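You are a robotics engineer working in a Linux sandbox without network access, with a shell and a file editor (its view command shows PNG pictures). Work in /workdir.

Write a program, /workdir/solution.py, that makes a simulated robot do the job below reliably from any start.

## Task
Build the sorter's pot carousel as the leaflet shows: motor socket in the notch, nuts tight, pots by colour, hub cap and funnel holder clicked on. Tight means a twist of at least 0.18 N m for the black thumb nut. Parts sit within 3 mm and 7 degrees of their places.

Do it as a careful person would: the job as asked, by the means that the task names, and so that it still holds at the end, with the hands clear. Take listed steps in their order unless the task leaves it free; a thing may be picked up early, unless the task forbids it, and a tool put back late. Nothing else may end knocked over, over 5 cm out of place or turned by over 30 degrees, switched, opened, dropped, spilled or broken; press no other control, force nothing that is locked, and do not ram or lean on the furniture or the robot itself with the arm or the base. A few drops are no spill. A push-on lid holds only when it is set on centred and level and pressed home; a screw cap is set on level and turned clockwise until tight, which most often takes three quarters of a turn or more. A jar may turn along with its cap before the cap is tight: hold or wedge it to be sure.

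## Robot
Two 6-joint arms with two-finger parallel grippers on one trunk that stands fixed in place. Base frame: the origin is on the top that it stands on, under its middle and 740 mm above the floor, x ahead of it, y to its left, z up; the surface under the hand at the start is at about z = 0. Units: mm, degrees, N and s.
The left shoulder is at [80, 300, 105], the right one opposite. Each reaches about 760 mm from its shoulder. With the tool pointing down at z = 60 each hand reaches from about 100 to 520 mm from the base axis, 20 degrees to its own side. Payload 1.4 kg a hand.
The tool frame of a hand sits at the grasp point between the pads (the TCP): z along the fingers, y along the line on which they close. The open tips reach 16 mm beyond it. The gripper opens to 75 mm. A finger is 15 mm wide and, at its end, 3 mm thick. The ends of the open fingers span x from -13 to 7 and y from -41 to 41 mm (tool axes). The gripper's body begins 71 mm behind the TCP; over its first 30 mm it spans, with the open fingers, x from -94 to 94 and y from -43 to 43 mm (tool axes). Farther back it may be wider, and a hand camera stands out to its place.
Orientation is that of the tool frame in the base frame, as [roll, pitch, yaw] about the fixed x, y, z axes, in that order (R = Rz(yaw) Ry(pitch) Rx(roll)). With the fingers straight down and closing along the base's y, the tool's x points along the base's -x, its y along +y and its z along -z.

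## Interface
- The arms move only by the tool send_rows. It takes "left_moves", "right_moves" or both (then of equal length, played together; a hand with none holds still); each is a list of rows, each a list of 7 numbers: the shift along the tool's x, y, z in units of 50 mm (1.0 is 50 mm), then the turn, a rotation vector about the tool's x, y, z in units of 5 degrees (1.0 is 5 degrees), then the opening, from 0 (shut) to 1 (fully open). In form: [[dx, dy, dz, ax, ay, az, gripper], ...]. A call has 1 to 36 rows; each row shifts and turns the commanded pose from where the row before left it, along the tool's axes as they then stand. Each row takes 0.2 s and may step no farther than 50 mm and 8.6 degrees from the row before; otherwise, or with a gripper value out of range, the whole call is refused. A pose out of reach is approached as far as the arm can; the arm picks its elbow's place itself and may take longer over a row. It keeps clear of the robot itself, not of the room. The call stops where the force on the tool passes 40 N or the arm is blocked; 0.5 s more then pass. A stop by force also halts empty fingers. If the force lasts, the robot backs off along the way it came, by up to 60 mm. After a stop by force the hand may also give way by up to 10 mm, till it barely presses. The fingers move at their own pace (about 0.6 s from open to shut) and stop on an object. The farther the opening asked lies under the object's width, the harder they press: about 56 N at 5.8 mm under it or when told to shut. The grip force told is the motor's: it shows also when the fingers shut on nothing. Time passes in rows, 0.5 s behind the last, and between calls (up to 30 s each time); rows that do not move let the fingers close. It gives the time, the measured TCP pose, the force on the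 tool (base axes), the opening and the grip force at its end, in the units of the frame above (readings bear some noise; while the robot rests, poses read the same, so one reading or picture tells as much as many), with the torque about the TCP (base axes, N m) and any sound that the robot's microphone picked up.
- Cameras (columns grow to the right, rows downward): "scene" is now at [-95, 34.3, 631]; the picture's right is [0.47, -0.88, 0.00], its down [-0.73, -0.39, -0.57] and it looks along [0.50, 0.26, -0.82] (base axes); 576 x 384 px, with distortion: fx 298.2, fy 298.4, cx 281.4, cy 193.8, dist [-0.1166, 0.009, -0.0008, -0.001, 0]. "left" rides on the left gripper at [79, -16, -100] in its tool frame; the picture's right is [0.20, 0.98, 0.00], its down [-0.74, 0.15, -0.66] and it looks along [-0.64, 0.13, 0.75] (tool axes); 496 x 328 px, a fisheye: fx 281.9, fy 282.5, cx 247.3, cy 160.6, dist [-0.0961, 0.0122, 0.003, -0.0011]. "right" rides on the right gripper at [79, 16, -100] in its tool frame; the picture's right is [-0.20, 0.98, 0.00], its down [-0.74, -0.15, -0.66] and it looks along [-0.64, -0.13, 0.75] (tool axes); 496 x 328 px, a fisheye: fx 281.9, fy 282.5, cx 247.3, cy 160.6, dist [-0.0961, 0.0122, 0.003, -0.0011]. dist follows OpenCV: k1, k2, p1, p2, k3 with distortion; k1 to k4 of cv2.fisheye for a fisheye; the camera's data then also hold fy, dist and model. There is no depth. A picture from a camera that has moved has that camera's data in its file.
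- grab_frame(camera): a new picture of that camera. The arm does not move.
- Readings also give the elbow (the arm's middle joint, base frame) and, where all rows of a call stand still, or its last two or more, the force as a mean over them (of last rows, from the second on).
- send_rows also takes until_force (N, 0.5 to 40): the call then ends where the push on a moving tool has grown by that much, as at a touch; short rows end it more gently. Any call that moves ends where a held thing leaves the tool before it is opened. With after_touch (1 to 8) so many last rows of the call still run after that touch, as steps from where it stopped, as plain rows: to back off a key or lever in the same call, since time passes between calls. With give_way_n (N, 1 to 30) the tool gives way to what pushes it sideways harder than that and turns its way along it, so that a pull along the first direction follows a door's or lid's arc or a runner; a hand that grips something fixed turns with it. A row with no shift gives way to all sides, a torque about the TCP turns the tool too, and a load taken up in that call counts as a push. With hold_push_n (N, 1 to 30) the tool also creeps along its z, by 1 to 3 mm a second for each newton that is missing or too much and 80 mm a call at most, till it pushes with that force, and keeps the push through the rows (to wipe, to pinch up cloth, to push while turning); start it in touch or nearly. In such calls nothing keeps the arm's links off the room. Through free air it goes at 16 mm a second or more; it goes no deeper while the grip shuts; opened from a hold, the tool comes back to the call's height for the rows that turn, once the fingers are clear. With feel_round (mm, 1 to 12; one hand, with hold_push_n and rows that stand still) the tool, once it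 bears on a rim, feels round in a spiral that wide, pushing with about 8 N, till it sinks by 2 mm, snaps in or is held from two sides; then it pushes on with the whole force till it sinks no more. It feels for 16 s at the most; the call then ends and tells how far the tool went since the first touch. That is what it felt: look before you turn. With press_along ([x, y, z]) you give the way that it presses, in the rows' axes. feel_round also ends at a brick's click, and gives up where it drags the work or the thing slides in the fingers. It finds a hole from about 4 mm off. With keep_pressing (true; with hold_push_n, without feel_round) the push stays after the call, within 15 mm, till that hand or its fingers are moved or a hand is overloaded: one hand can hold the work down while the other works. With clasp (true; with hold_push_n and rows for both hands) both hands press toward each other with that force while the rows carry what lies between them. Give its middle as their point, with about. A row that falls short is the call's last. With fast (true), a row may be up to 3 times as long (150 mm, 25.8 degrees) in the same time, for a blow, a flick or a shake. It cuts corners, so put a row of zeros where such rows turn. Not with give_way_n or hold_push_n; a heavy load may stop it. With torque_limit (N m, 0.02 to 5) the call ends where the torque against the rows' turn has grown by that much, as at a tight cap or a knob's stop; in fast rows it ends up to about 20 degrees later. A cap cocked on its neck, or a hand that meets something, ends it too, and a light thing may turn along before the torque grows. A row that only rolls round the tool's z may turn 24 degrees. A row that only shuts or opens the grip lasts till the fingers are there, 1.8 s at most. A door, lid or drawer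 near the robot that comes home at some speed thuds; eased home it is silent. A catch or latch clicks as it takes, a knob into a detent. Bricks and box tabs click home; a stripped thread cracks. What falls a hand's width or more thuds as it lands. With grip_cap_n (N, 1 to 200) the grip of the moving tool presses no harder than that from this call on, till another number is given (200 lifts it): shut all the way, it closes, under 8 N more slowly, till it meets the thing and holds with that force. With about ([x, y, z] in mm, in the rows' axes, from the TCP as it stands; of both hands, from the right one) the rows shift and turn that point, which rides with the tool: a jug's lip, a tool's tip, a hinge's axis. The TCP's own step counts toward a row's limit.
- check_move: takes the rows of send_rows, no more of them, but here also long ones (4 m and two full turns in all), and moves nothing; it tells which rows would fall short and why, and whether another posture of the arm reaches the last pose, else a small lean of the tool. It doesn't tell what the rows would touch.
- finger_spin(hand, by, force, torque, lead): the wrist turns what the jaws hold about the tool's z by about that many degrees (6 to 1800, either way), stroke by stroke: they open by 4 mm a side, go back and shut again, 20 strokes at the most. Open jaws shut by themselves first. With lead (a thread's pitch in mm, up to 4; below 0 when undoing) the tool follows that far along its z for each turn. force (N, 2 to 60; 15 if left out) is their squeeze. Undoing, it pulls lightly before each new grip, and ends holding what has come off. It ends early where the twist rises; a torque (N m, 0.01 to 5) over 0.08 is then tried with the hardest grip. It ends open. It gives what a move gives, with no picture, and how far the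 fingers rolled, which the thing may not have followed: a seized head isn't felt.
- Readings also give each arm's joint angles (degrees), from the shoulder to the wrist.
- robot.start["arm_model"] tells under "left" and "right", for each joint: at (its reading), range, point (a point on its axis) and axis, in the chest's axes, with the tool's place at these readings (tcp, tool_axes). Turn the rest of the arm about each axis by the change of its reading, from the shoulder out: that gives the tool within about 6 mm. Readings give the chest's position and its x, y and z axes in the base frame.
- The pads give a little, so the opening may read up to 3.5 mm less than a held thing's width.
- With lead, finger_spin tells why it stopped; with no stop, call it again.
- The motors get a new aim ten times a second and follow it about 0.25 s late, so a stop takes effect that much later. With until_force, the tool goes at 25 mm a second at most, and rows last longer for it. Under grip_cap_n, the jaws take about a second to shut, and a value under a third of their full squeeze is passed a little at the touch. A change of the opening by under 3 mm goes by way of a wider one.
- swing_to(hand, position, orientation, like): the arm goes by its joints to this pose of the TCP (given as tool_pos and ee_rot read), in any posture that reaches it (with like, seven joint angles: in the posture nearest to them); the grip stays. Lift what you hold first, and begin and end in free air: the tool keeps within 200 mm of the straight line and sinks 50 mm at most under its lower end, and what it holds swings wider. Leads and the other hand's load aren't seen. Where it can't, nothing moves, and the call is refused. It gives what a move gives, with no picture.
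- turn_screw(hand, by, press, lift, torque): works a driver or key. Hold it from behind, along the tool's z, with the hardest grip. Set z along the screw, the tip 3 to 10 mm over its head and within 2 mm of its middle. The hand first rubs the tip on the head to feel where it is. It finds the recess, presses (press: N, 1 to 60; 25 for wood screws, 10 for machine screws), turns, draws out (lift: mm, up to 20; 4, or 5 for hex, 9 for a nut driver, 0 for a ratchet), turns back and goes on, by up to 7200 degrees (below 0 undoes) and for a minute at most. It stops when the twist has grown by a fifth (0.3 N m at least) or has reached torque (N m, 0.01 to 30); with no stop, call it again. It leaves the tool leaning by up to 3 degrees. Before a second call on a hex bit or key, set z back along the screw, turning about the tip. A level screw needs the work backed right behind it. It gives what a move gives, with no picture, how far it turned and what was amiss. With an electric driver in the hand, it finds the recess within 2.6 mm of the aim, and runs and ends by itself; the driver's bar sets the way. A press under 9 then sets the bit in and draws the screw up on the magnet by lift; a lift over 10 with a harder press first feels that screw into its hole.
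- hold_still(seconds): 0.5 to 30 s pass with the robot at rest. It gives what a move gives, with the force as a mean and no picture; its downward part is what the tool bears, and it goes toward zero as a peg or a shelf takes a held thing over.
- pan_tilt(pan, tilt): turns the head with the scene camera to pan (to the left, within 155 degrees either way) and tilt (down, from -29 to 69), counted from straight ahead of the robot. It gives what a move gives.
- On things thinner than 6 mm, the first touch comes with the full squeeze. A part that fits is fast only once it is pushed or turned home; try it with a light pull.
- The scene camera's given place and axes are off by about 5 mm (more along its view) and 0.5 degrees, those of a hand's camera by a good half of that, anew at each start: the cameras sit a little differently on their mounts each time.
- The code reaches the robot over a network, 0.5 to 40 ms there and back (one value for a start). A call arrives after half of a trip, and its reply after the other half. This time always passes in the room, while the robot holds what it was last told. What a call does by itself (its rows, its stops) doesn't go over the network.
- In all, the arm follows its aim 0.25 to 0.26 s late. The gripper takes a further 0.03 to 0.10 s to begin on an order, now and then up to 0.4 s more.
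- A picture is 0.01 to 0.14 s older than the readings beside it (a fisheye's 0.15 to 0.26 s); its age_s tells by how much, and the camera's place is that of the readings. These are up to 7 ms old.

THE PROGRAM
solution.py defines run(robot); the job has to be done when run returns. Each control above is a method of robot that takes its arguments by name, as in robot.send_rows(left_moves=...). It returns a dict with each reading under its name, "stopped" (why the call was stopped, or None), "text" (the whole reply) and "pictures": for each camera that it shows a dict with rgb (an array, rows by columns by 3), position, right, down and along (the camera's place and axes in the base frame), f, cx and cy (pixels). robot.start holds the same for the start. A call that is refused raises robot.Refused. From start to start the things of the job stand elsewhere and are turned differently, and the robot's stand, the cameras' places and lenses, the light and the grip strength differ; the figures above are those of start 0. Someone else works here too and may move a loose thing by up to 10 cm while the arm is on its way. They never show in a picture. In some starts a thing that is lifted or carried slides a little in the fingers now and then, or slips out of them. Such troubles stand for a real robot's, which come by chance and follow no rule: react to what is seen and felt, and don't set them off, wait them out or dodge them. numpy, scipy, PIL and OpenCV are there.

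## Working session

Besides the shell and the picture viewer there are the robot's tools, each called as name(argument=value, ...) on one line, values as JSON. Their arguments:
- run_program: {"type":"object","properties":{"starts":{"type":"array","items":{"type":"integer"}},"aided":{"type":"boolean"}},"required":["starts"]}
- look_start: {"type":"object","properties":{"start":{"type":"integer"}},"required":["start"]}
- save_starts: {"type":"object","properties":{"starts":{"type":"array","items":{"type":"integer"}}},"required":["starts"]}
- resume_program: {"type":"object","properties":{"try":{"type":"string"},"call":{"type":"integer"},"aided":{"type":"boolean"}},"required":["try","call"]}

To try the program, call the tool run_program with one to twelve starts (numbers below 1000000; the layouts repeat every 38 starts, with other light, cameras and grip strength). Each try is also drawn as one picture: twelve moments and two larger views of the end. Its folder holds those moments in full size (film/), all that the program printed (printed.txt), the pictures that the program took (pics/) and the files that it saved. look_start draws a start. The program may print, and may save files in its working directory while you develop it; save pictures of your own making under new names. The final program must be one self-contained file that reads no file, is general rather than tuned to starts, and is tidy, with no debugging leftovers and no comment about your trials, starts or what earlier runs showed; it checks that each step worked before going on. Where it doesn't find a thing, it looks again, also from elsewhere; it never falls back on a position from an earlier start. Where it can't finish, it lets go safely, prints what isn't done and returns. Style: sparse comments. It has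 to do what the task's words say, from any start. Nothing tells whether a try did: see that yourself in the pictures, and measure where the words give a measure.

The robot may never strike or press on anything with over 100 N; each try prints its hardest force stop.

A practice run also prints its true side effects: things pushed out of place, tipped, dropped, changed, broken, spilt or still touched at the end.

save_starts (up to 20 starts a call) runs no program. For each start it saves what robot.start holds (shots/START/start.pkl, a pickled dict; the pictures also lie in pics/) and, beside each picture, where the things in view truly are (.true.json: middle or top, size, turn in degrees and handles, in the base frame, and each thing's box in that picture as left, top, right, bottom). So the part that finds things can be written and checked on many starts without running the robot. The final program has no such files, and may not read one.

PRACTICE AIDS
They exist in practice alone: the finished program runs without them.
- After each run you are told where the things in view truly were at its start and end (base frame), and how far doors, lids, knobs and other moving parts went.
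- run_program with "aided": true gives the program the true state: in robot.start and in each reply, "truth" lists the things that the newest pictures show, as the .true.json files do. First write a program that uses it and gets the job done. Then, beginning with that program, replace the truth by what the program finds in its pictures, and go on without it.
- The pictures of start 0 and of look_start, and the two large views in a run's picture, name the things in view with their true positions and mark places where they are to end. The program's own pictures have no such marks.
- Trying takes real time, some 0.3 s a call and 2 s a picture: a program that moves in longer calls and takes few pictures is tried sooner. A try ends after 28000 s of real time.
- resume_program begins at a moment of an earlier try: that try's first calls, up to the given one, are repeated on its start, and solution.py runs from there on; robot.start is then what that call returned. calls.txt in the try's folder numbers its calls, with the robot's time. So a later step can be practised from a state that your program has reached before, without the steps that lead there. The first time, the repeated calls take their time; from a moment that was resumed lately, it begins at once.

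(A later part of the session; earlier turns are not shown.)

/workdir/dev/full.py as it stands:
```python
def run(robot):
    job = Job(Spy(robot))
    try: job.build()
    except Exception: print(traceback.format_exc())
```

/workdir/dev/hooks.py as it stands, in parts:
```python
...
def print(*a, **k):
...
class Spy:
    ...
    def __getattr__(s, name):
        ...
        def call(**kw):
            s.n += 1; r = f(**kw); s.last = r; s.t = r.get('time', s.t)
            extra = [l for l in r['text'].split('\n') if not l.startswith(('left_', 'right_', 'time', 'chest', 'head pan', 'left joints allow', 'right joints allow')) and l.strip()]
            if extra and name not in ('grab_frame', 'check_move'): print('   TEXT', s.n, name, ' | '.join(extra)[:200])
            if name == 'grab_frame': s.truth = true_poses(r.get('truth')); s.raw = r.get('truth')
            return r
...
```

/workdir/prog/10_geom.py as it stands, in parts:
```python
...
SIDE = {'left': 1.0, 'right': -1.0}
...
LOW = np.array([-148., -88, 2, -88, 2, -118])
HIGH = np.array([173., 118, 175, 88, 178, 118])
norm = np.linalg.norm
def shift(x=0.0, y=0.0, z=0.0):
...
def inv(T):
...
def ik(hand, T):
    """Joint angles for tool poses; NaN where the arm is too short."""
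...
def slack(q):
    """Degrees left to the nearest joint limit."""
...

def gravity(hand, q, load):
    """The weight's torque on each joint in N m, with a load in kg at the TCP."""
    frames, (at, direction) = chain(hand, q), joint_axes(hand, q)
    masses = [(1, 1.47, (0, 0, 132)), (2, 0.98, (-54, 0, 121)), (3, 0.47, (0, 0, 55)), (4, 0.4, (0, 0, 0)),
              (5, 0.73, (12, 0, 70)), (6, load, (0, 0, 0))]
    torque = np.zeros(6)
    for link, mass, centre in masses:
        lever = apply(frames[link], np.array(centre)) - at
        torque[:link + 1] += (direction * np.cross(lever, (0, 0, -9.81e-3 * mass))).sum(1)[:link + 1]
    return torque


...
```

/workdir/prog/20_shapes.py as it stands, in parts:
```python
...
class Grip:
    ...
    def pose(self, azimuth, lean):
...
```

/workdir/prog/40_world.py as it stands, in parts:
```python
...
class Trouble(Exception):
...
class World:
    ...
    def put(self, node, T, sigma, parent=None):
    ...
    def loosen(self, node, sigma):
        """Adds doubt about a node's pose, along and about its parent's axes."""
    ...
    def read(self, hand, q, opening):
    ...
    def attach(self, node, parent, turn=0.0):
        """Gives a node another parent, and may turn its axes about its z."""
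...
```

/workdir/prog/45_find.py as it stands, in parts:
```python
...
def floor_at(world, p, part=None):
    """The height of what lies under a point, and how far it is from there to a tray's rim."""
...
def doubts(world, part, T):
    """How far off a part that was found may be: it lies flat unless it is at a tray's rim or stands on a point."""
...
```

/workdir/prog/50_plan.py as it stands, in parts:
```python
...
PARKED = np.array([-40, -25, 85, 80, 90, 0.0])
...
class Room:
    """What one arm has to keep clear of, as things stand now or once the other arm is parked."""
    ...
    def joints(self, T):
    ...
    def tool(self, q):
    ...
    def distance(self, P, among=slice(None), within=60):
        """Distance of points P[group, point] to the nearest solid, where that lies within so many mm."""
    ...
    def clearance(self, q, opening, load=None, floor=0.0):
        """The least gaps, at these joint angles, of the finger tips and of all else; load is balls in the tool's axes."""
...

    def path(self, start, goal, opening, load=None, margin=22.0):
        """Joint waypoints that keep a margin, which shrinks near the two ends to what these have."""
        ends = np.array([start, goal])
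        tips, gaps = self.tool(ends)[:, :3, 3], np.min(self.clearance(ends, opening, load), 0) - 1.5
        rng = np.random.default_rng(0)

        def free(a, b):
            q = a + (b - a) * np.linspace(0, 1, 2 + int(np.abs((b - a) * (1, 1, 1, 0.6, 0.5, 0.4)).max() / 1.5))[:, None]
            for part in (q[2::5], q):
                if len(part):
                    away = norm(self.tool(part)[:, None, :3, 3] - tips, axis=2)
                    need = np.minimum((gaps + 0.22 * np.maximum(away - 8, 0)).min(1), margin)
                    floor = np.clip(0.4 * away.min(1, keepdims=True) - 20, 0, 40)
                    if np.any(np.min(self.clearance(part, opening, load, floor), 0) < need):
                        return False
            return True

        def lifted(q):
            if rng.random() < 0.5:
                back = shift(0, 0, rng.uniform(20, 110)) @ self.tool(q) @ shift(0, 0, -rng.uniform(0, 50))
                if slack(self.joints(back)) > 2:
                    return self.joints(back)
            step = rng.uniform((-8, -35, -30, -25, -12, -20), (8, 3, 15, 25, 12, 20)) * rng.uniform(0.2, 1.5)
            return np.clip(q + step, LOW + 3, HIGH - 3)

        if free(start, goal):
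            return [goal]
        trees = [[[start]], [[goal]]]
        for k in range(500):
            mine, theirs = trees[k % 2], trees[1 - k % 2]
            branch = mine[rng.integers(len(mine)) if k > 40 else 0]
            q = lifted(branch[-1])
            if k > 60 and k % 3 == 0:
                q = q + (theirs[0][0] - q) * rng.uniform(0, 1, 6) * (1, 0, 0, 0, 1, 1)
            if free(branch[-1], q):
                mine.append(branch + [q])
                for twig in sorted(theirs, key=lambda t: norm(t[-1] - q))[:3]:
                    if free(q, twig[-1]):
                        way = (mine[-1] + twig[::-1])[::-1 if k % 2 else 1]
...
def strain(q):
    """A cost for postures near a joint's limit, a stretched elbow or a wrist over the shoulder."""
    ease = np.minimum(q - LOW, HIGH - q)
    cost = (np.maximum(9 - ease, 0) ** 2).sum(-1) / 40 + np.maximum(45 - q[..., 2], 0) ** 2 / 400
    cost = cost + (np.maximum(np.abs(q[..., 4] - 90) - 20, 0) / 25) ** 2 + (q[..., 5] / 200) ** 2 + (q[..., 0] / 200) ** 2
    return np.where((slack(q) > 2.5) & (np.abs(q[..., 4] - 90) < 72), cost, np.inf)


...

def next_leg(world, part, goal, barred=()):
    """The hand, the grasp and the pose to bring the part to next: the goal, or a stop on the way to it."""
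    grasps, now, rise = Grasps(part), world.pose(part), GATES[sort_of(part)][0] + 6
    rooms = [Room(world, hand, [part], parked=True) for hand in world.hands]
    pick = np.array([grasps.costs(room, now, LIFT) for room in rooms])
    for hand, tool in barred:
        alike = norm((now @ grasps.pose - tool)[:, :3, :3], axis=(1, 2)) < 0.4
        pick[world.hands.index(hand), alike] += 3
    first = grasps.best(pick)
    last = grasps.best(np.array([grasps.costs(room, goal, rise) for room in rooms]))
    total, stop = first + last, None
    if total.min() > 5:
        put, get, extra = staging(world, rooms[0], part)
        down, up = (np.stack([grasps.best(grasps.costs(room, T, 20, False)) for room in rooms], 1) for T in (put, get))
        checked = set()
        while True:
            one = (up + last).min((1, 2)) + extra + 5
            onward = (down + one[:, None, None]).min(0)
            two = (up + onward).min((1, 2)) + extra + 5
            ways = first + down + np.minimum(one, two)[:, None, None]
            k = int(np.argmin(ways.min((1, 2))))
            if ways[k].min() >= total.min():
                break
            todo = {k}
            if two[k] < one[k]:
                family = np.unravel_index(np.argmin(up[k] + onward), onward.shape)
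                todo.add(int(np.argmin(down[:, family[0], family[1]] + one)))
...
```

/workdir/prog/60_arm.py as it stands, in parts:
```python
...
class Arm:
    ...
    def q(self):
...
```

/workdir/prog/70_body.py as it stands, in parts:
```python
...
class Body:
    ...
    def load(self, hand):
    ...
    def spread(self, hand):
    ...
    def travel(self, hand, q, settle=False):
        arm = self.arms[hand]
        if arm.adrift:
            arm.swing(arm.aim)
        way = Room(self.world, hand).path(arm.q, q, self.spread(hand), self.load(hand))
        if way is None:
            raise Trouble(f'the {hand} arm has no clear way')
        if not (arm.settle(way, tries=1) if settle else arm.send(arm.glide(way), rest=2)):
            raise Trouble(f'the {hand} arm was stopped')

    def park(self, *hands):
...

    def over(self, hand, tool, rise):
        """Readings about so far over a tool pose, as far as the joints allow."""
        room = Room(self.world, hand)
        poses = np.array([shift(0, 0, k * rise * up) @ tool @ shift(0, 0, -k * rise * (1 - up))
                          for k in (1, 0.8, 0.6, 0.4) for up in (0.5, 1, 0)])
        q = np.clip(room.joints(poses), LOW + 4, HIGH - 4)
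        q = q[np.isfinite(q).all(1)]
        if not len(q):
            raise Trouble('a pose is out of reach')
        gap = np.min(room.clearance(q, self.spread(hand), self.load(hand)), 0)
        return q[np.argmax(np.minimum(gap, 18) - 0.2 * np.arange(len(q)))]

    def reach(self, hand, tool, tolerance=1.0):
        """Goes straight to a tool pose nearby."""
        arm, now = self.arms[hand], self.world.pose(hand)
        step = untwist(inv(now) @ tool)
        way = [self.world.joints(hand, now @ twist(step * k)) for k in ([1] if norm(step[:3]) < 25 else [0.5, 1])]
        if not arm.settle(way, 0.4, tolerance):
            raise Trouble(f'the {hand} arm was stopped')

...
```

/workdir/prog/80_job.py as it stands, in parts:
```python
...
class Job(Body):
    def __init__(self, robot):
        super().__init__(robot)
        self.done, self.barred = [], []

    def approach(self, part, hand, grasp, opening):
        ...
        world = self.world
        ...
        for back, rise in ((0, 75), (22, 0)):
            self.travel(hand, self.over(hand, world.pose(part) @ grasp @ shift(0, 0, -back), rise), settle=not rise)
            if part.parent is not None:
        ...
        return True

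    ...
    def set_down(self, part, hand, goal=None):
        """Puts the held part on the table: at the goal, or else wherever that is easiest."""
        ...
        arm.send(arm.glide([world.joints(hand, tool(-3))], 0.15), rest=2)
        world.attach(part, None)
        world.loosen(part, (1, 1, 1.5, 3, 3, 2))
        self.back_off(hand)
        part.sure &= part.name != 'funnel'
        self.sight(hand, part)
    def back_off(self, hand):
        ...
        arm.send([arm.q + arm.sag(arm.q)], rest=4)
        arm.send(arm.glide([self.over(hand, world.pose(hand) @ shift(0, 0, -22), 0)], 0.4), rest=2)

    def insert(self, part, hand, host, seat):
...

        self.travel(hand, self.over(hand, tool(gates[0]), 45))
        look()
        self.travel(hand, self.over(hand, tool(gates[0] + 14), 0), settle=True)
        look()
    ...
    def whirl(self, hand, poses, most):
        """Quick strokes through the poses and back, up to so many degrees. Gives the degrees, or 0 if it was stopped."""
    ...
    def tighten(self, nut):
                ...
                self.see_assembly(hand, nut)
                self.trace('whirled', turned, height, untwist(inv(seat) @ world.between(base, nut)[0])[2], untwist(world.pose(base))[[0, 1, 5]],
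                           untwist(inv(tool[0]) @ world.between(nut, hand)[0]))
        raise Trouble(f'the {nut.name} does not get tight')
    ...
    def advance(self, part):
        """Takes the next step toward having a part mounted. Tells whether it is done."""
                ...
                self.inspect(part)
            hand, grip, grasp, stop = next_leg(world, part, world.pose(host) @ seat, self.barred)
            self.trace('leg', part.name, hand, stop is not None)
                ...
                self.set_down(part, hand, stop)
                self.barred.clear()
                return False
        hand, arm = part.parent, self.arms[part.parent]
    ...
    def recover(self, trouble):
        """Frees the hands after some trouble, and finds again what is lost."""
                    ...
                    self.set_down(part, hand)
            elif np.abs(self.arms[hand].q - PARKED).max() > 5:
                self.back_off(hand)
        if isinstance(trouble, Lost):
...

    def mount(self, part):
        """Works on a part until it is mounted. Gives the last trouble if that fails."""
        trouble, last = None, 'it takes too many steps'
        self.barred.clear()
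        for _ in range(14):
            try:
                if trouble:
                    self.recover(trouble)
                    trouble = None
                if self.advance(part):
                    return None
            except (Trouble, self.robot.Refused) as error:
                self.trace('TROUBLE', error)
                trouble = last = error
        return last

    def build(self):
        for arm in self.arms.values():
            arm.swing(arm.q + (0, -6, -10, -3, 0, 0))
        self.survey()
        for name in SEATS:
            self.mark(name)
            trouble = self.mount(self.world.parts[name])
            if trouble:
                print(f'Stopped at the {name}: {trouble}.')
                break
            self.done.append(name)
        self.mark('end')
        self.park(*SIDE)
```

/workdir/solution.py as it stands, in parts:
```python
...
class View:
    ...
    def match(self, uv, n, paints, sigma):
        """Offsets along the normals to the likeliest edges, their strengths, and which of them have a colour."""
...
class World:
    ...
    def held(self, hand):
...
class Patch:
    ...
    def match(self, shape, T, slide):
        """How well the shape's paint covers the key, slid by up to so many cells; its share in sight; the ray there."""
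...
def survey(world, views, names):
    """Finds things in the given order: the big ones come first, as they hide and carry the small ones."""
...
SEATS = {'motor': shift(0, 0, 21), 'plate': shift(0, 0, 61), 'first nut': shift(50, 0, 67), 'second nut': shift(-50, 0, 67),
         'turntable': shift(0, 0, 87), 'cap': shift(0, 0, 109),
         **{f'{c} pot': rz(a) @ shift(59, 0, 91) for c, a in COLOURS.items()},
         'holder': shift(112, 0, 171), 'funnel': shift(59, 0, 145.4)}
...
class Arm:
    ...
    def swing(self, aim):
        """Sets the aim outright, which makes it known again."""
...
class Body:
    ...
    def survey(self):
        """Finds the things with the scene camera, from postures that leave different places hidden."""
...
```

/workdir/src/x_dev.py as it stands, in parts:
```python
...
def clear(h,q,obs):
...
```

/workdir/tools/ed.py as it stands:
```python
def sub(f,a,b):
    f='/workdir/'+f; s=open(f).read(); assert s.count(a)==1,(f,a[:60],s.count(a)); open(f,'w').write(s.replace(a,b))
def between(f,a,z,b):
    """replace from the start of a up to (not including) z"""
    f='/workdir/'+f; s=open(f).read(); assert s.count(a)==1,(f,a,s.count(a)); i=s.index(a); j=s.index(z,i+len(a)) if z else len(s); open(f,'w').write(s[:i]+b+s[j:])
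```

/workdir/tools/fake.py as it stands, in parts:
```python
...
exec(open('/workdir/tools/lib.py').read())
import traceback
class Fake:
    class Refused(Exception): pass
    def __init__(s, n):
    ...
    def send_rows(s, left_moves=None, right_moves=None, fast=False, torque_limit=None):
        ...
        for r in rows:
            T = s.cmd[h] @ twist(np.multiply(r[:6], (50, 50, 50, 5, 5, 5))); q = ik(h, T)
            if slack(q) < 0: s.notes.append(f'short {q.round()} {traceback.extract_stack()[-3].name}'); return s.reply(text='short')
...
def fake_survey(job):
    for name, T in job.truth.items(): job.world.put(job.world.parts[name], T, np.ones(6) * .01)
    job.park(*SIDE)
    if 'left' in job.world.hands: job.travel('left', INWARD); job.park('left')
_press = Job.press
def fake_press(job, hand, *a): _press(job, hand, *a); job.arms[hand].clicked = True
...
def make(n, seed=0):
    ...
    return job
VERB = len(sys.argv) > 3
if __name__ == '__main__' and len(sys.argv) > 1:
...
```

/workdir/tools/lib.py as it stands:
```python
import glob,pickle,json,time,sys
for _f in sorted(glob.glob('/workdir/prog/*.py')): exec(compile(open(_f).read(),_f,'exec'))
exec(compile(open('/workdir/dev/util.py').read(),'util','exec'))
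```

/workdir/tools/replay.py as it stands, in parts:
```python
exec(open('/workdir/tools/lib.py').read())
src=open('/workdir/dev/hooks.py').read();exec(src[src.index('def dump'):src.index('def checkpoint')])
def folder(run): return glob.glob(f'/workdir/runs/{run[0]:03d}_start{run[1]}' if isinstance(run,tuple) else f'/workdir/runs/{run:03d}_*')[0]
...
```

```bash
cd /workdir && python3 - <<'E'
exec(open('/workdir/tools/ed.py').read())
sub('prog/10_geom.py','''def gravity(hand''','''def outreach(q):
    """How far the wrist lies ahead of the first joint's axis."""
    a, b, c = np.moveaxis(np.radians(np.cumsum(q[..., 1:4], -1)), -1, 0)
    return 20 + 264 * np.sin(a) + 245 * np.sin(b) - 60 * np.cos(b) + 74.1 * np.sin(c)


def gravity(hand''')
sub('prog/50_plan.py','''    return np.where((slack(q) > 2.5) & (np.abs(q[..., 4] - 90) < 72), cost, np.inf)''','''    cost = cost + (np.maximum(100 - outreach(q), 0) / 30) ** 2
    return np.where((slack(q) > 2.5) & (np.abs(q[..., 4] - 90) < 72) & (outreach(q) > 45), cost, np.inf)''')
sub('prog/50_plan.py','''            for part in (q[2::5], q):
''','''            if outreach(q).min() < min(70, outreach(ends).min() - 3):
                return False
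            for part in (q[2::5], q):
''')
E
export OMP_NUM_THREADS=1 OPENBLAS_NUM_THREADS=1; time python3 tools/fake.py 33,28
```

```text
Stopped at the holder: the left arm was stopped.
33 10 966s cpu 46 !the left arm has no clear way [advance>pick>approach>travel]; l38; !the second nut does not sit in its place [advance>release]; l142; short [ 35.  nan  nan  nan  82. -43.] travel; !the left arm was stopped [advance>insert>travel]; hol:R+; hol:R+; hol:R+; hol:R+; hol:R+; hol:R+; hol:R+; hol:R+; hol:R+; hol:R+; hol:R+; hol:R+; hol:R+; short [ 30.  nan  nan  nan 100.  23.] travel; CRASH  in <module>
    try: job.build()
         ~~~~~~~~~^^
  File "/workdir/prog/80_job.py", line 385, in build
    self.park(*SIDE)
    ~~~~~~~~~^^^^^^^
  File "/workdir/prog/70_body.py", line 84, in park
    self.travel(hand, PARKED)
    ~~~~~~~~~~~^^^^^^^^^^^^^^
  File "/workdir/prog/70_body.py", line 79, in travel
    raise Trouble(f'the {hand} arm was stopped')
Trouble: the right arm was stopped

Stopped at the second nut: a pose is out of reach.
28 3 328s cpu 6 !the left arm has no clear way [advance>pick>approach>travel]; l38; short [52. nan nan nan 97. 46.] travel; !the left arm was stopped [advance>insert>travel]; !no grasp brings the second nut to its place [advance>next_leg]; !a pose is out of reach [recover>back_off>over]
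real	0m52.026s
user	0m49.965s
sys	0m1.871s
```

```bash
cd /workdir && python3 - <<'E'
exec(open('/workdir/tools/ed.py').read())
sub('prog/50_plan.py','''            if outreach(q).min() < min(70, outreach(ends).min() - 3):''','''            if outreach(q).min() < min(70, outreach(ends).min() - 3) or q[:, 2].min() < min(36, ends[:, 2].min()) - 1:''')
sub('tools/fake.py','import traceback\n','''import traceback
_s = open('/workdir/prog/10_geom.py').read(); exec(_s[_s.index('def ik('):_s.index('def slack')].replace('def ik', 'def ik2').replace('0.985', '0.9995'))
''')
sub('tools/fake.py','q = ik(h, T)','q = ik2(h, T)')
E
cat > /tmp/a.py <<'E'
import sys; sys.argv=sys.argv[:1]
exec(open('/workdir/tools/fake.py').read())
_path=Room.path
def path(room,start,goal,opening,load=None,margin=22.):
    t=time.process_time();r=_path(room,start,goal,opening,load,margin)
    if r is None or time.process_time()-t>1: print('PATH',r and len(r),round(time.process_time()-t,1),start,goal,room.tool(start)[:3,3],room.tool(goal)[:3,3],room.clearance(np.array([start,goal]),opening,load),outreach(np.array([start,goal])))
    return r
Room.path=path
for n in (33,28):
    job=make(n); job.build(); print(job.robot.notes)
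E
export OMP_NUM_THREADS=1 OPENBLAS_NUM_THREADS=1; time python3 /tmp/a.py
```

```text
['l38', '!the second nut does not sit in its place [advance>release]', 'l142']Traceback (most recent call last):
  File "/tmp/a.py", line 10, in <module>
    job=make(n); job.build(); print(job.robot.notes)
                 ~~~~~~~~~^^
  File "/workdir/prog/80_job.py", line 379, in build
    trouble = self.mount(self.world.parts[name])
  File "/workdir/prog/80_job.py", line 366, in mount
    if self.advance(part):
       ~~~~~~~~~~~~^^^^^^
  File "/workdir/prog/80_job.py", line 310, in advance
    self.locate(thing)
    ~~~~~~~~~~~^^^^^^^
  File "/workdir/prog/70_body.py", line 163, in locate
    for views in self.outlooks(near):
                 ~~~~~~~~~~~~~^^^^^^
  File "/workdir/prog/70_body.py", line 142, in outlooks
    yield self.panorama()
          ~~~~~~~~~~~~~^^
  File "/workdir/prog/70_body.py", line 25, in panorama
    take_readings(self.world, self.robot.pan_tilt(pan=pan, tilt=52))
                              ^^^^^^^^^^^^^^^^^^^
AttributeError: 'Fake' object has no attribute 'pan_tilt'

real	0m18.124s
user	0m17.755s
sys	0m0.266s
```

```bash
cd /workdir && python3 - <<'E'
exec(open('/workdir/tools/ed.py').read())
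sub('tools/fake.py','''    job.park(*SIDE)
    if 'left\'''','''    w, rng = job.world, np.random.default_rng(1)
    for p in w.parts.values():
        while p.T is None:
            at = np.r_[rng.uniform(110, 330), w.pose(w.parts['plate'])[1, 3] + (rng.uniform(350, 600) if 'pot' in p.name or p.name == 'cap' else rng.uniform(-120, 80)), 14]
            if Room(w, 'left').distance(at[None, None], (Room(w, 'left').solids[:, 5] > 2.1))[0, 0] > 42 and floor_at(w, at)[1] > 28: w.put(p, shift(*at[:2], floor_at(w, at)[0]), np.ones(6) * .01)
    job.park(*SIDE)
    if 'left\'''')
sub('tools/fake.py','''VERB = len''','''_path = Room.path
def path(room, start, goal, opening, load=None, margin=22.):
    t = time.process_time(); r = _path(room, start, goal, opening, load, margin); g = room.clearance(np.array([start, goal]), opening, load)
    if r is None or time.process_time() - t > 2.5: print('   PATH', room.hand, r and len(r), round(time.process_time() - t, 1), start.round(), goal.round(), room.tool(start)[:3, 3].round(), room.tool(goal)[:3, 3].round(), np.round(g).T.ravel(), load is not None)
    return r
Room.path = path
VERB = len''')
E
export OMP_NUM_THREADS=1 OPENBLAS_NUM_THREADS=1; (timeout 560 python3 tools/fake.py 0-18 1 > /tmp/f1.txt 2>&1 &  timeout 560 python3 tools/fake.py 19-37 1 > /tmp/f2.txt 2>&1; wait); cat /tmp/f1.txt /tmp/f2.txt | cut -c1-420
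```

```text
0 12 757s cpu 10 l38; !the second nut does not sit in its place [advance>release]; l105
1 12 780s cpu 10 l38; !the second nut does not sit in its place [advance>release]; l90
2 12 770s cpu 9 l38; !the second nut does not sit in its place [advance>release]; l142
3 12 765s cpu 10 mot:R; pla:R; fir:R; r45; sec:R; !the second nut does not sit in its place [advance>release]; sec:R; r142; cap:R; blu:R; yel:R; red:R; hol:R; fun:R
Stopped at the holder: it takes too many steps.
4 10 930s cpu 48 l38; !the second nut does not sit in its place [advance>release]; l128; hol:L+; hol:L+; hol:L+; hol:L+; hol:L+; hol:L+; hol:L+; hol:L+; hol:L+; hol:L+; hol:L+; hol:L+; hol:L+; hol:L+
   PATH left None 0.8 [ 75. -13. 113.  81.  87. -56.] [ 75. -12. 124.  68.  88. -55.] [147. 129. 135.] [149. 127.  86.] [25. 41.  8.  9.] False
5 12 790s cpu 11 !the left arm has no clear way [advance>pick>approach>travel]; l38; !the second nut does not sit in its place [advance>release]; l142
   PATH left None 0.6 [ 83. -25. 120.  84.  89. -72.] [ 84. -26. 133.  72.  89. -72.] [122. 163. 140.] [122. 163.  86.] [30. 46.  8.  9.] False
   PATH left None 0.5 [ 73. -26. 120.  80.  84. -51.] [ 74. -26. 132.  69.  84. -51.] [124. 167. 137.] [124. 165.  85.] [28. 44.  8.  9.] False
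   PATH left None 0.5 [  83.  -31.  123.   84.   89. -102.] [  83.  -32.  136.   75.   89. -102.] [123. 154. 138.] [122. 164.  86.] [25. 41.  8.  9.] False
   PATH left None 0.9 [-17. -22. 127.  72.  96.  78.] [ 54.   7. 102.  58.  89.   2.] [233. 326.  99.] [244.  51.  99.] [17. 19. 67. 83.] False
Stopped at the holder: it takes too many steps.
6 10 1007s cpu 37 !the left arm has no clear way [advance>pick>approach>travel]; l38; !the second nut does not sit in its place [advance>release]; l105; hol:L+; hol:L+; hol:L+; hol:L+; hol:L+; hol:L+; hol:L+; hol:L+; hol:L+; hol:L+; hol:L+; hol:L+; hol:L+; hol:L+
7 12 742s cpu 16 l38; !the second nut does not sit in its place [advance>release]; l142; hol:R; fun:R
Stopped at the holder: it takes too many steps.
8 10 971s cpu 46 l38; sec:R; l90; hol:R+; hol:L+; hol:L+; hol:L+; hol:L+; hol:L+; hol:L+; hol:L+; hol:L+; hol:L+; hol:L+; hol:L+; hol:L+; hol:L+
9 12 818s cpu 24 l38; !the second nut does not sit in its place [advance>release]; l128; fun:R+
   PATH left None 0.7 [-10.  -1. 114.  67.  88.  72.] [56. 54. 37. 84. 83. 51.] [307. 280.  99.] [ 263. -123.   92.] [17. 19. 45. 46.] False
Stopped at the holder: it takes too many steps.
10 10 973s cpu 30 !the left arm has no clear way [advance>pick>approach>travel]; l38; !the second nut does not sit in its place [advance>release]; l142; hol:R+; hol:R+; hol:R+; hol:R+; hol:R+; hol:R+; hol:R+; hol:R+; hol:R+; hol:R+; hol:R+; hol:R+; hol:R+; hol:R+
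11 12 760s cpu 15 l38; !the second nut does not sit in its place [advance>release]; l142; fun:R
Stopped at the cap: a pose is out of reach.
12 5 525s cpu 7 l38; !the second nut does not sit in its place [advance>release]; l142; !no grasp brings the cap to its place [advance>next_leg]; !a pose is out of reach [recover>back_off>over]
   PATH left None 0.8 [  8.  -2. 113.  70.  85. -83.] [ 77.  10. 104.  77.  83.  39.] [320. 290.  99.] [65. 53. 96.] [17. 19. 26. 18.] False
Stopped at the holder: it takes too many steps.
13 10 943s cpu 208 !the left arm has no clear way [advance>pick>approach>travel]; l38; !the second nut does not sit in its place [advance>release]; l142; hol:R+; hol:R+; hol:R+; hol:R+; hol:R+; hol:R+; hol:R+; hol:R+; hol:R+; hol:R+; hol:R+; hol:R+; hol:R+; hol:R+
   PATH left None 0.6 [77. 19. 79. 81. 91. 77.] [77. 18. 91. 69. 91. 77.] [ 94. -52. 135.] [ 97. -55.  85.] [24. 16.  8.  9.] False
Stopped at the holder: it takes too many steps.
14 10 932s cpu 31 !the left arm has no clear way [advance>pick>approach>travel]; l38; l142; hol:R+; hol:R+; hol:R+; hol:R+; hol:R+; hol:R+; hol:R+; hol:R+; hol:R+; hol:R+; hol:R+; hol:R+; hol:R+; hol:R+
   PATH left None 0.7 [  9.  -4. 113.  69.  85. -82.] [59. 39. 57. 83. 91. 31.] [311. 286.  99.] [237. -57. 100.] [17. 19. 68. 84.] False
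15 12 811s cpu 11 !the left arm has no clear way [advance>pick>approach>travel]; l38; !the second nut does not sit in its place [advance>release]; l142; hol:R+; fun:R
   PATH right None 0.6 [ 27. -10. 110.  78.  90. -49.] [ 26. -10. 123.  65.  90. -49.] [ 244. -246.  144.] [ 244. -247.   90.] [30. 46.  8.  9.] False
   PATH right None 0.8 [ 42.   7. 103.  63.  94.  45.] [-6. 14. 99. 76. 93. -7.] [256. -94.  99.] [ 291. -342.   99.] [17. 18. 67. 70.] False
Stopped at the turntable: a pose is out of reach.
16 4 735s cpu 12 mot:R; !the right arm has no clear way [advance>pick>approach>travel]; mot:R; pla:R; fir:R; fir:R; r38; sec:R; !the second nut does not sit in its place [advance>release]; sec:R; r142; !a pose is out of reach [advance>insert>over]; tur:L+; tur:L+; tur:L+; tur:L+; tur:L+; tur:L+; tur:L+; tur:L+; tur:L+; tur:L+; tur:L+; tur:L+; tur:L+
   PATH left None 0.7 [ 18.  -4. 112.  73.  89.  75.] [ 56.  60.  26.  84.  85. -29.] [283. 178. 109.] [ 357. -118.   70.] [19. 20. 33. 48.] False
17 12 832s cpu 11 !the left arm has no clear way [advance>pick>approach>travel]; fir:R; l38; !the second nut does not sit in its place [advance>release]; l142; hol:R; fun:R; !a pose is out of reach [advance>insert>over]
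19 12 758s cpu 10 l38; !the second nut does not sit in its place [advance>release]; l112
   PATH right None 0.7 [  2.  -8. 106.  77.  90.  60.] [  2.  -8. 118.  64.  90.  60.] [ 283. -260.  143.] [ 282. -260.   89.] [30. 46.  8.  9.] False
   PATH right None 0.9 [ 44.  24.  76.  74.  89. -41.] [  7.   0. 107.  67.  84. -85.] [339. -81. 108.] [ 342. -303.  100.] [19. 20. 66. 75.] False
Stopped at the holder: a pose is out of reach.
20 10 740s cpu 26 mot:R; !the right arm has no clear way [advance>pick>approach>travel]; mot:R; pla:R; pla:R; fir:R; r38; sec:R; !the second nut does not sit in its place [advance>release]; sec:R; r142; cap:R; blu:R; gre:R; yel:R; red:R; hol:R+; graze -4 7 row 0/5 holder back_off<set_down<advance<mount; !no grasp brings the holder to its place [advance>next_leg]; !a pose is out of reach [recover>back_off>over]
Stopped at the plate: a pose is out of reach.
21 1 136s cpu 18 pla:R+; graze -6 10 row 2/5 plate back_off<set_down<advance<mount; !no grasp brings the plate to its place [advance>next_leg]; !a pose is out of reach [recover>back_off>over]
   PATH right None 0.8 [ 37.  -0. 101.  83.  91. -78.] [ 38.  -0. 113.  71.  91. -78.] [ 277. -172.  143.] [ 277. -172.   90.] [30. 45.  8.  9.] False
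   PATH right None 0.8 [ 23.  -3. 103.  83.  97.  88.] [ 23.  -2. 114.  72.  97.  87.] [ 276. -171.  142.] [ 276. -171.   89.] [29. 44.  8.  9.] False
Stopped at the plate: no grasp brings the plate to its place.
22 1 146s cpu 23 mot:R; !the right arm has no clear way [advance>pick>approach>travel]; mot:R; mot:R; pla:R+; graze -6 11 row 0/5 plate back_off<set_down<advance<mount; !no grasp brings the plate to its place [advance>next_leg]
   PATH left None 1.0 [-31.  -8. 118.  72.  91.  98.] [ 44.  27.  79.  79.  94. -45.] [288. 391. 109.] [342.  96. 100.] [19. 20. 66. 81.] False
23 12 819s cpu 14 !the left arm has no clear way [advance>pick>approach>travel]; l38; !the second nut does not sit in its place [advance>release]; l142
Stopped at the plate: a pose is out of reach.
24 1 148s cpu 18 pla:R+; graze -5 12 row 4/5 plate back_off<set_down<advance<mount; !no grasp brings the plate to its place [advance>next_leg]; !a pose is out of reach [recover>back_off>over]
25 12 806s cpu 14 l38; !the second nut does not sit in its place [advance>release]; l142; hol:L+
26 12 784s cpu 16 l38; sec:R; !the second nut does not sit in its place [advance>release]; l142; hol:R; fun:R
Stopped at the plate: a pose is out of reach.
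27 1 152s cpu 19 pla:R+; graze -6 10 row 2/5 plate back_off<set_down<advance<mount; !no grasp brings the plate to its place [advance>next_leg]; !a pose is out of reach [recover>back_off>over]
   PATH left None 0.8 [ 12.   0. 111.  66.  82. -77.] [52. 38. 64. 84. 80. 45.] [316. 279.  99.] [241. -20.  97.] [17. 19. 64. 81.] False
28 12 757s cpu 11 !the left arm has no clear way [advance>pick>approach>travel]; l38; !the second nut does not sit in its place [advance>release]; l142
Stopped at the plate: a pose is out of reach.
29 1 139s cpu 21 pla:R+; graze -6 10 row 4/5 plate back_off<set_down<advance<mount; !no grasp brings the plate to its place [advance>next_leg]; !a pose is out of reach [recover>back_off>over]
   PATH left None 0.6 [ 77. -20. 119.  77.  91. -71.] [ 77. -20. 131.  65.  91. -71.] [118. 147. 136.] [118. 148.  85.] [27. 42.  8.  9.] False
30 12 869s cpu 32 !the left arm has no clear way [advance>pick>approach>travel]; l38; !the second nut does not sit in its place [advance>release]; l142; hol:L+; fun:L+
31 12 810s cpu 11 l38; !the second nut does not sit in its place [advance>release]; l142; hol:R+
32 12 760s cpu 9 l38; !the second nut does not sit in its place [advance>release]; l128
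   PATH left None 0.7 [71.  8. 94. 78. 90. 51.] [ 71.   9. 105.  67.  90.  51.] [122.  34. 135.] [123.  34.  86.] [26. 14.  8.  9.] False
33 12 778s cpu 11 !the left arm has no clear way [advance>pick>approach>travel]; l38; !the second nut does not sit in its place [advance>release]; l142
Stopped at the cap: a pose is out of reach.
34 5 526s cpu 7 l38; !the second nut does not sit in its place [advance>release]; l142; !no grasp brings the cap to its place [advance>next_leg]; !a pose is out of reach [recover>back_off>over]
Stopped at the red pot: a pose is out of reach.
35 9 672s cpu 11 mot:R; pla:R; fir:R; r38; sec:R; !the second nut does not sit in its place [advance>release]; l142; !no grasp brings the red pot to its place [advance>next_leg]; !a pose is out of reach [recover>back_off>over]
36 12 823s cpu 15 l38; !the second nut does not sit in its place [advance>release]; l142; hol:L+; hol:L+
Stopped at the plate: a pose is out of reach.
37 1 149s cpu 23 pla:R+; graze -6 10 row 0/5 plate back_off<set_down<advance<mount; !no grasp brings the plate to its place [advance>next_leg]; !a pose is out of reach [recover>back_off>over]
```

```bash
cd /workdir
python3 - <<'E'
exec(open('/workdir/tools/ed.py').read())
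sub('prog/50_plan.py','''    def path(self, start, goal, opening, load=None, margin=22.0):
        """Joint waypoints that keep a margin, which shrinks near the two ends to what these have."""''','''    def path(self, start, goal, opening, load, margin):
        """Joint waypoints that keep a margin, which shrinks near the two ends to what these have."""''')
sub('prog/50_plan.py','''need = np.minimum((gaps + 0.22 * np.maximum(away - 8, 0)).min(1), margin)
                    floor = np.clip(0.4 * away.min(1, keepdims=True) - 20, 0, 40)''','''need = np.minimum((gaps + margin / 100 * np.maximum(away - 330 / margin, 0)).min(1), margin)
                    floor = np.clip(0.4 * away.min(1, keepdims=True) - 20, 0, 2 * margin)''')
sub('prog/50_plan.py','''        if free(start, goal):
            return [goal]
        trees''','''        if gaps[1] < -4:
            return None
        if free(start, goal):
            return [goal]
        trees''')
sub('prog/50_plan.py','''            branch = mine[rng.integers(len(mine)) if k > 40 else 0]''','''            branch = mine[rng.integers(len(mine)) if k > 40 and k % 5 else 0]''')
sub('prog/70_body.py','''        way = Room(self.world, hand).path(arm.q, q, self.spread(hand), self.load(hand))
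        if way is None:''','''        room = Room(self.world, hand)
        near = norm(room.tool(q)[:3, 3] - room.tool(arm.q)[:3, 3]) < 70
        ways = (room.path(arm.q, q, self.spread(hand), self.load(hand), margin) for margin in (22, 14, 8)[int(near):])
        way = next(filter(None, ways), None)
        if way is None:''')
between('prog/70_body.py','    def over(self','    def reach(self','''    def over(self, hand, tool, rise, back=0):
        """Readings about so far over a tool pose, and so far back from it, as far as the joints allow."""
        room = Room(self.world, hand)
        poses = np.array([shift(0, 0, k * rise * up) @ tool @ shift(0, 0, -k * (back + rise * (1 - up)))
                          for k in np.linspace(1, 0, 6) for up in (0.5, 1, 0)])
        q = np.clip(room.joints(poses), LOW + 4, HIGH - 4)
        q = q[(q[:, 2] > 26) & (outreach(q) > 45)]
        if not len(q):
            raise Trouble('a pose is out of reach')
        gap = np.min(room.clearance(q, self.spread(hand), self.load(hand)), 0)
        return q[np.argmax(np.minimum(gap, 18) - 0.2 * np.arange(len(q)))]

''')
sub('prog/50_plan.py','(outreach(q) > 45), cost','(outreach(q) > 50) & (q[..., 2] > 29), cost')
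sub('prog/80_job.py','self.over(hand, world.pose(part) @ grasp @ shift(0, 0, -back), rise)','self.over(hand, world.pose(part) @ grasp, rise, back)')
sub('prog/80_job.py','self.over(hand, world.pose(hand) @ shift(0, 0, -22), 0)','self.over(hand, world.pose(hand), 0, 22)')
sub('prog/80_job.py','''self.over(hand, tool(gates[0]), 45))''','''self.over(hand, tool(gates[0] + 6), 40))''')
sub('prog/80_job.py','''self.over(hand, tool(gates[0] + 14), 0), settle''','''self.over(hand, tool(gates[0] + 6), 8), settle''')
sub('prog/80_job.py','''        world.attach(part, None)
        world.loosen(part, (1, 1, 1.5, 3, 3, 2))
        self.back_off(hand)
''','''        T = world.pose(part)
        T = shift(*T[:2, 3] - goal[:2, 3], 0) @ goal
        world.put(part, T, doubts(world, part, T) * (0.4, 0.4, 1, 1, 1, 0.4))
        self.back_off(hand)
''')
sub('prog/80_job.py','''            elif np.abs(self.arms[hand].q - PARKED).max() > 5:
                self.back_off(hand)''','''            elif np.min(Room(world, hand).clearance(self.arms[hand].q, self.spread(hand))) < 8:
                self.back_off(hand)''')
sub('prog/50_plan.py','def next_leg(world, part, goal, barred=()):','def next_leg(world, part, goal, barred, toll):')
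sub('prog/50_plan.py','''or a stop on the way to it."""''','''or a stop that is worth the toll."""''')
sub('prog/50_plan.py','if total.min() > 5:','if total.min() > toll:')
sub('prog/50_plan.py','one = (up + last).min((1, 2)) + extra + 5','one = (up + last).min((1, 2)) + extra + toll')
sub('prog/50_plan.py','two = (up + onward).min((1, 2)) + extra + 5','two = (up + onward).min((1, 2)) + extra + toll')
sub('prog/80_job.py','seat, self.barred)','seat, self.barred, 5 * 2 ** self.stops)')
sub('prog/80_job.py','''                self.barred.clear()
                return False''','''                self.barred, self.stops = [], self.stops + 1
                return False''')
sub('prog/80_job.py','''        self.barred.clear()
        for _''','''        self.barred, self.stops = [], 0
        for _''')
sub('prog/80_job.py','self.done, self.barred = [], []','self.done, self.barred, self.stops = [], [], 0')
sub('tools/fake.py','load=None, margin=22.):','load, margin):')
sub('tools/fake.py',"if r is None or time","if r is None and margin < 10 or time")
sub('tools/fake.py',"_press = Job.press","""_release = Job.release
def release(job, part, hand, host, seat):
    w = job.world; w.put(part, inv(w.pose(hand)) @ w.pose(host) @ seat, np.ones(6) * .01, hand); _release(job, part, hand, host, seat)
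Job.release = release
_press = Job.press""")
E
cat > tools/fakeall <<'E'
#!/bin/bash
cd /workdir; export OMP_NUM_THREADS=1 OPENBLAS_NUM_THREADS=1
(timeout 560 python3 tools/fake.py 0-18 $1 > /tmp/f1.txt 2>&1 &  timeout 560 python3 tools/fake.py 19-37 $1 > /tmp/f2.txt 2>&1; wait)
cat /tmp/f1.txt /tmp/f2.txt | sed -E 's/(mot|pla|fir|sec|cap|blu|gre|yel|red|hol|fun|tur):R(;|$) ?//g' | grep -E "${2:-.}" | cut -c1-260
E
chmod +x tools/fakeall; tools/fakeall 1
```

```text
0 12 747s cpu 10 l38; l142; hol:L+
1 12 751s cpu 9 l38; l142
2 12 719s cpu 8 l38; l142
3 12 739s cpu 9 r45; r105; 
4 12 756s cpu 11 l38; l75; hol:L+; graze -4 8 row 0/5 holder back_off<set_down<advance<mount
5 12 759s cpu 9 l38; l142
6 12 781s cpu 10 l38; l142; hol:L+
7 12 702s cpu 15 l38; l135; 
8 12 827s cpu 13 l38; l90; hol:R+; fun:R+
9 12 813s cpu 22 l38; l142; hol:R+; fun:R+
10 12 728s cpu 9 l38; l142
11 12 726s cpu 15 l38; l142; 
12 12 782s cpu 12 l38; l142; hol:R+
13 12 757s cpu 11 l38; l142; hol:R+; graze -5 8 row 0/5 holder back_off<set_down<advance<mount
14 12 808s cpu 23 pla:R+; graze -6 10 row 3/5 plate back_off<set_down<advance<mount; l38; l142; hol:R+
15 12 746s cpu 10 l38; l142
16 12 747s cpu 10 r38; r112; 
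17 12 797s cpu 12 l38; l120; hol:R+; 
18 12 729s cpu 10 r38; r142; 
19 12 742s cpu 9 l38; l142
20 12 745s cpu 9 r38; r105; 
21 12 775s cpu 19 pla:R+; graze -6 10 row 2/5 plate back_off<set_down<advance<mount; l38; l142; 
22 12 800s cpu 17 pla:R+; graze -6 10 row 3/5 plate back_off<set_down<advance<mount; l38; r142; hol:R+; 
23 12 760s cpu 9 l38; l142
24 12 882s cpu 35 pla:R+; graze -5 11 row 4/5 plate back_off<set_down<advance<mount; l38; l142; hol:R+; fun:R+
25 12 783s cpu 13 l38; l142; hol:L+; graze -4 8 row 0/5 holder back_off<set_down<advance<mount
26 12 770s cpu 20 l38; r142; hol:R+; 
27 12 778s cpu 20 pla:R+; graze -6 10 row 2/5 plate back_off<set_down<advance<mount; l38; l142; 
28 12 714s cpu 9 l38; l142
29 12 819s cpu 27 pla:R+; graze -6 10 row 4/5 plate back_off<set_down<advance<mount; l38; l142; hol:R+; 
30 12 834s cpu 32 l38; l142; hol:L+; graze -5 8 row 0/5 holder back_off<set_down<advance<mount; fun:L+
31 12 735s cpu 10 l38; l142
32 12 739s cpu 9 l38; l75
33 12 730s cpu 10 l38; l98
34 12 773s cpu 12 l38; l142; hol:L+; graze -4 8 row 0/5 holder back_off<set_down<advance<mount
35 12 726s cpu 11 r38; l142; 
36 12 755s cpu 28 l38; l142; hol:L+; graze -5 8 row 0/5 holder back_off<set_down<advance<mount
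37 12 819s cpu 23 pla:R+; graze -6 10 row 0/5 plate back_off<set_down<advance<mount; l38; l142; hol:R+; 
```

```bash
cd /workdir && python3 - <<'E'
exec(open('/workdir/tools/ed.py').read())
sub('prog/80_job.py',"""[[0, 1, 5]],
                           untwist""","""[[0, 1, 5]], untwist""")
between('prog/80_job.py','    def mount(self, part):',None,'''    def mount(self, part):
        """Works on a part until it is mounted, or gives up with the last trouble."""
        trouble, last = None, 'it takes too many steps'
        self.barred, self.stops = [], 0
        for _ in range(14):
            try:
                if trouble:
                    self.recover(trouble)
                    trouble = None
                if self.advance(part):
                    return
            except (Trouble, self.robot.Refused) as error:
                self.trace('TROUBLE', error)
                trouble = last = error
        raise Trouble(f'the {part.name} could not be mounted ({last})')

    def build(self):
        for arm in self.arms.values():
            arm.swing(arm.q + (0, -6, -10, -3, 0, 0))
        self.survey()
        for name in SEATS:
            self.mark(name)
            self.mount(self.world.parts[name])
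            self.done.append(name)
        self.mark('end')

    def leave(self, hand):
        """Puts down what the hand still holds and takes it out of the way."""
        part = self.world.held(hand)
        try:
            if part:
                self.set_down(part, hand)
            self.park(hand)
        except (Trouble, self.robot.Refused) as error:
            print(f'The {hand} hand is not parked: {error}.')


def run(robot):
    job = Job(robot)
    try:
        job.build()
    except (Trouble, robot.Refused) as error:
        print(f'Stopped: {error}.')
    for hand in job.world.hands:
        job.leave(hand)
    missing = [name for name in SEATS if name not in job.done]
    print(f'Not done: {", ".join(missing)}.' if missing else 'The carousel is built.')
''')
open('/workdir/dev/full.py','w').write('''_run = run
def run(robot):
    try: _run(Spy(robot))
    except Exception: print(traceback.format_exc())
''')
open('/workdir/mk','w').write('''#!/bin/bash
# ./mk  -> final ; ./mk NAME -> with dev hooks and dev/NAME.py
cd /workdir
if [ -z "$1" ]; then cat prog/*.py | grep -vE "^ *self\\.(trace|mark)\\(" > solution.py; else (cat prog/*.py dev/util.py; for n in "$@"; do echo; cat dev/$n.py; done) > solution.py; fi
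python3 -c "import ast;ast.parse(open('solution.py').read())" && wc -l solution.py
''')
sub('dev/hooks.py',"if extra and name","extra = [l for l in extra if not l.startswith('stops so far')]\n            if extra and name")
E
cat > tools/sum <<'E'
#!/bin/bash
# tools/sum RUN : one block per start
for d in /workdir/runs/$(printf %03d $1)_*; do echo "== ${d##*/}"; python3 - $d <<'P'
import sys,re
out=[];last=None
for l in open(sys.argv[1]+'/log.txt'):
    l=l.rstrip()
    if l.startswith('CK'): m=re.match(r'CK (\d+) (.*?)  t=(\d+) cpu=(\d+) real=(\d+)',l); out.append(f'{m[2].replace(" ","")[:4]}@{m[1]}/{m[3]}s'+(f' cpu{m[4]} real{m[5]}' if m[2]=='end' else ''))
    elif 'TROUBLE' in l or l.startswith(('Stopped','Not done','The ','Traceback')) or 'Error' in l: out.append('\n   '+l[:130]+'\n  ')
    elif ' leg ' in l and (l.endswith('True') or 'right' in l): out.append('('+l.split()[-2][0].upper()+'+'*l.endswith('True')+')')
    elif 'TEXT' in l and ('left the tool' in l or 'thud' in l or 'passed its limit' in l or 'short' in l or 'crack' in l): out.append('\n   '+l.strip()[:140]+'\n  ')
print('  ',' '.join(out).replace('\n   \n','\n').replace('\n  \n','\n'))
P
done
E
chmod +x tools/sum; ./mk && python3 tools/names.py; ./mk hooks full; export OMP_NUM_THREADS=1; python3 tools/fake.py 3 2
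```

```text
2085 solution.py
unused globals: ['finger_shape', 'pot_kind', 'run', 'rx']
unused methods: []
stored, never read: []
unknown attrs: ['MORE', 'SIZE', 'min']
2219 solution.py
3 12 730s cpu 9 mot:R; pla:R; fir:R; r38; sec:R; r112; cap:R; blu:R; red:R; hol:R; fun:R
```

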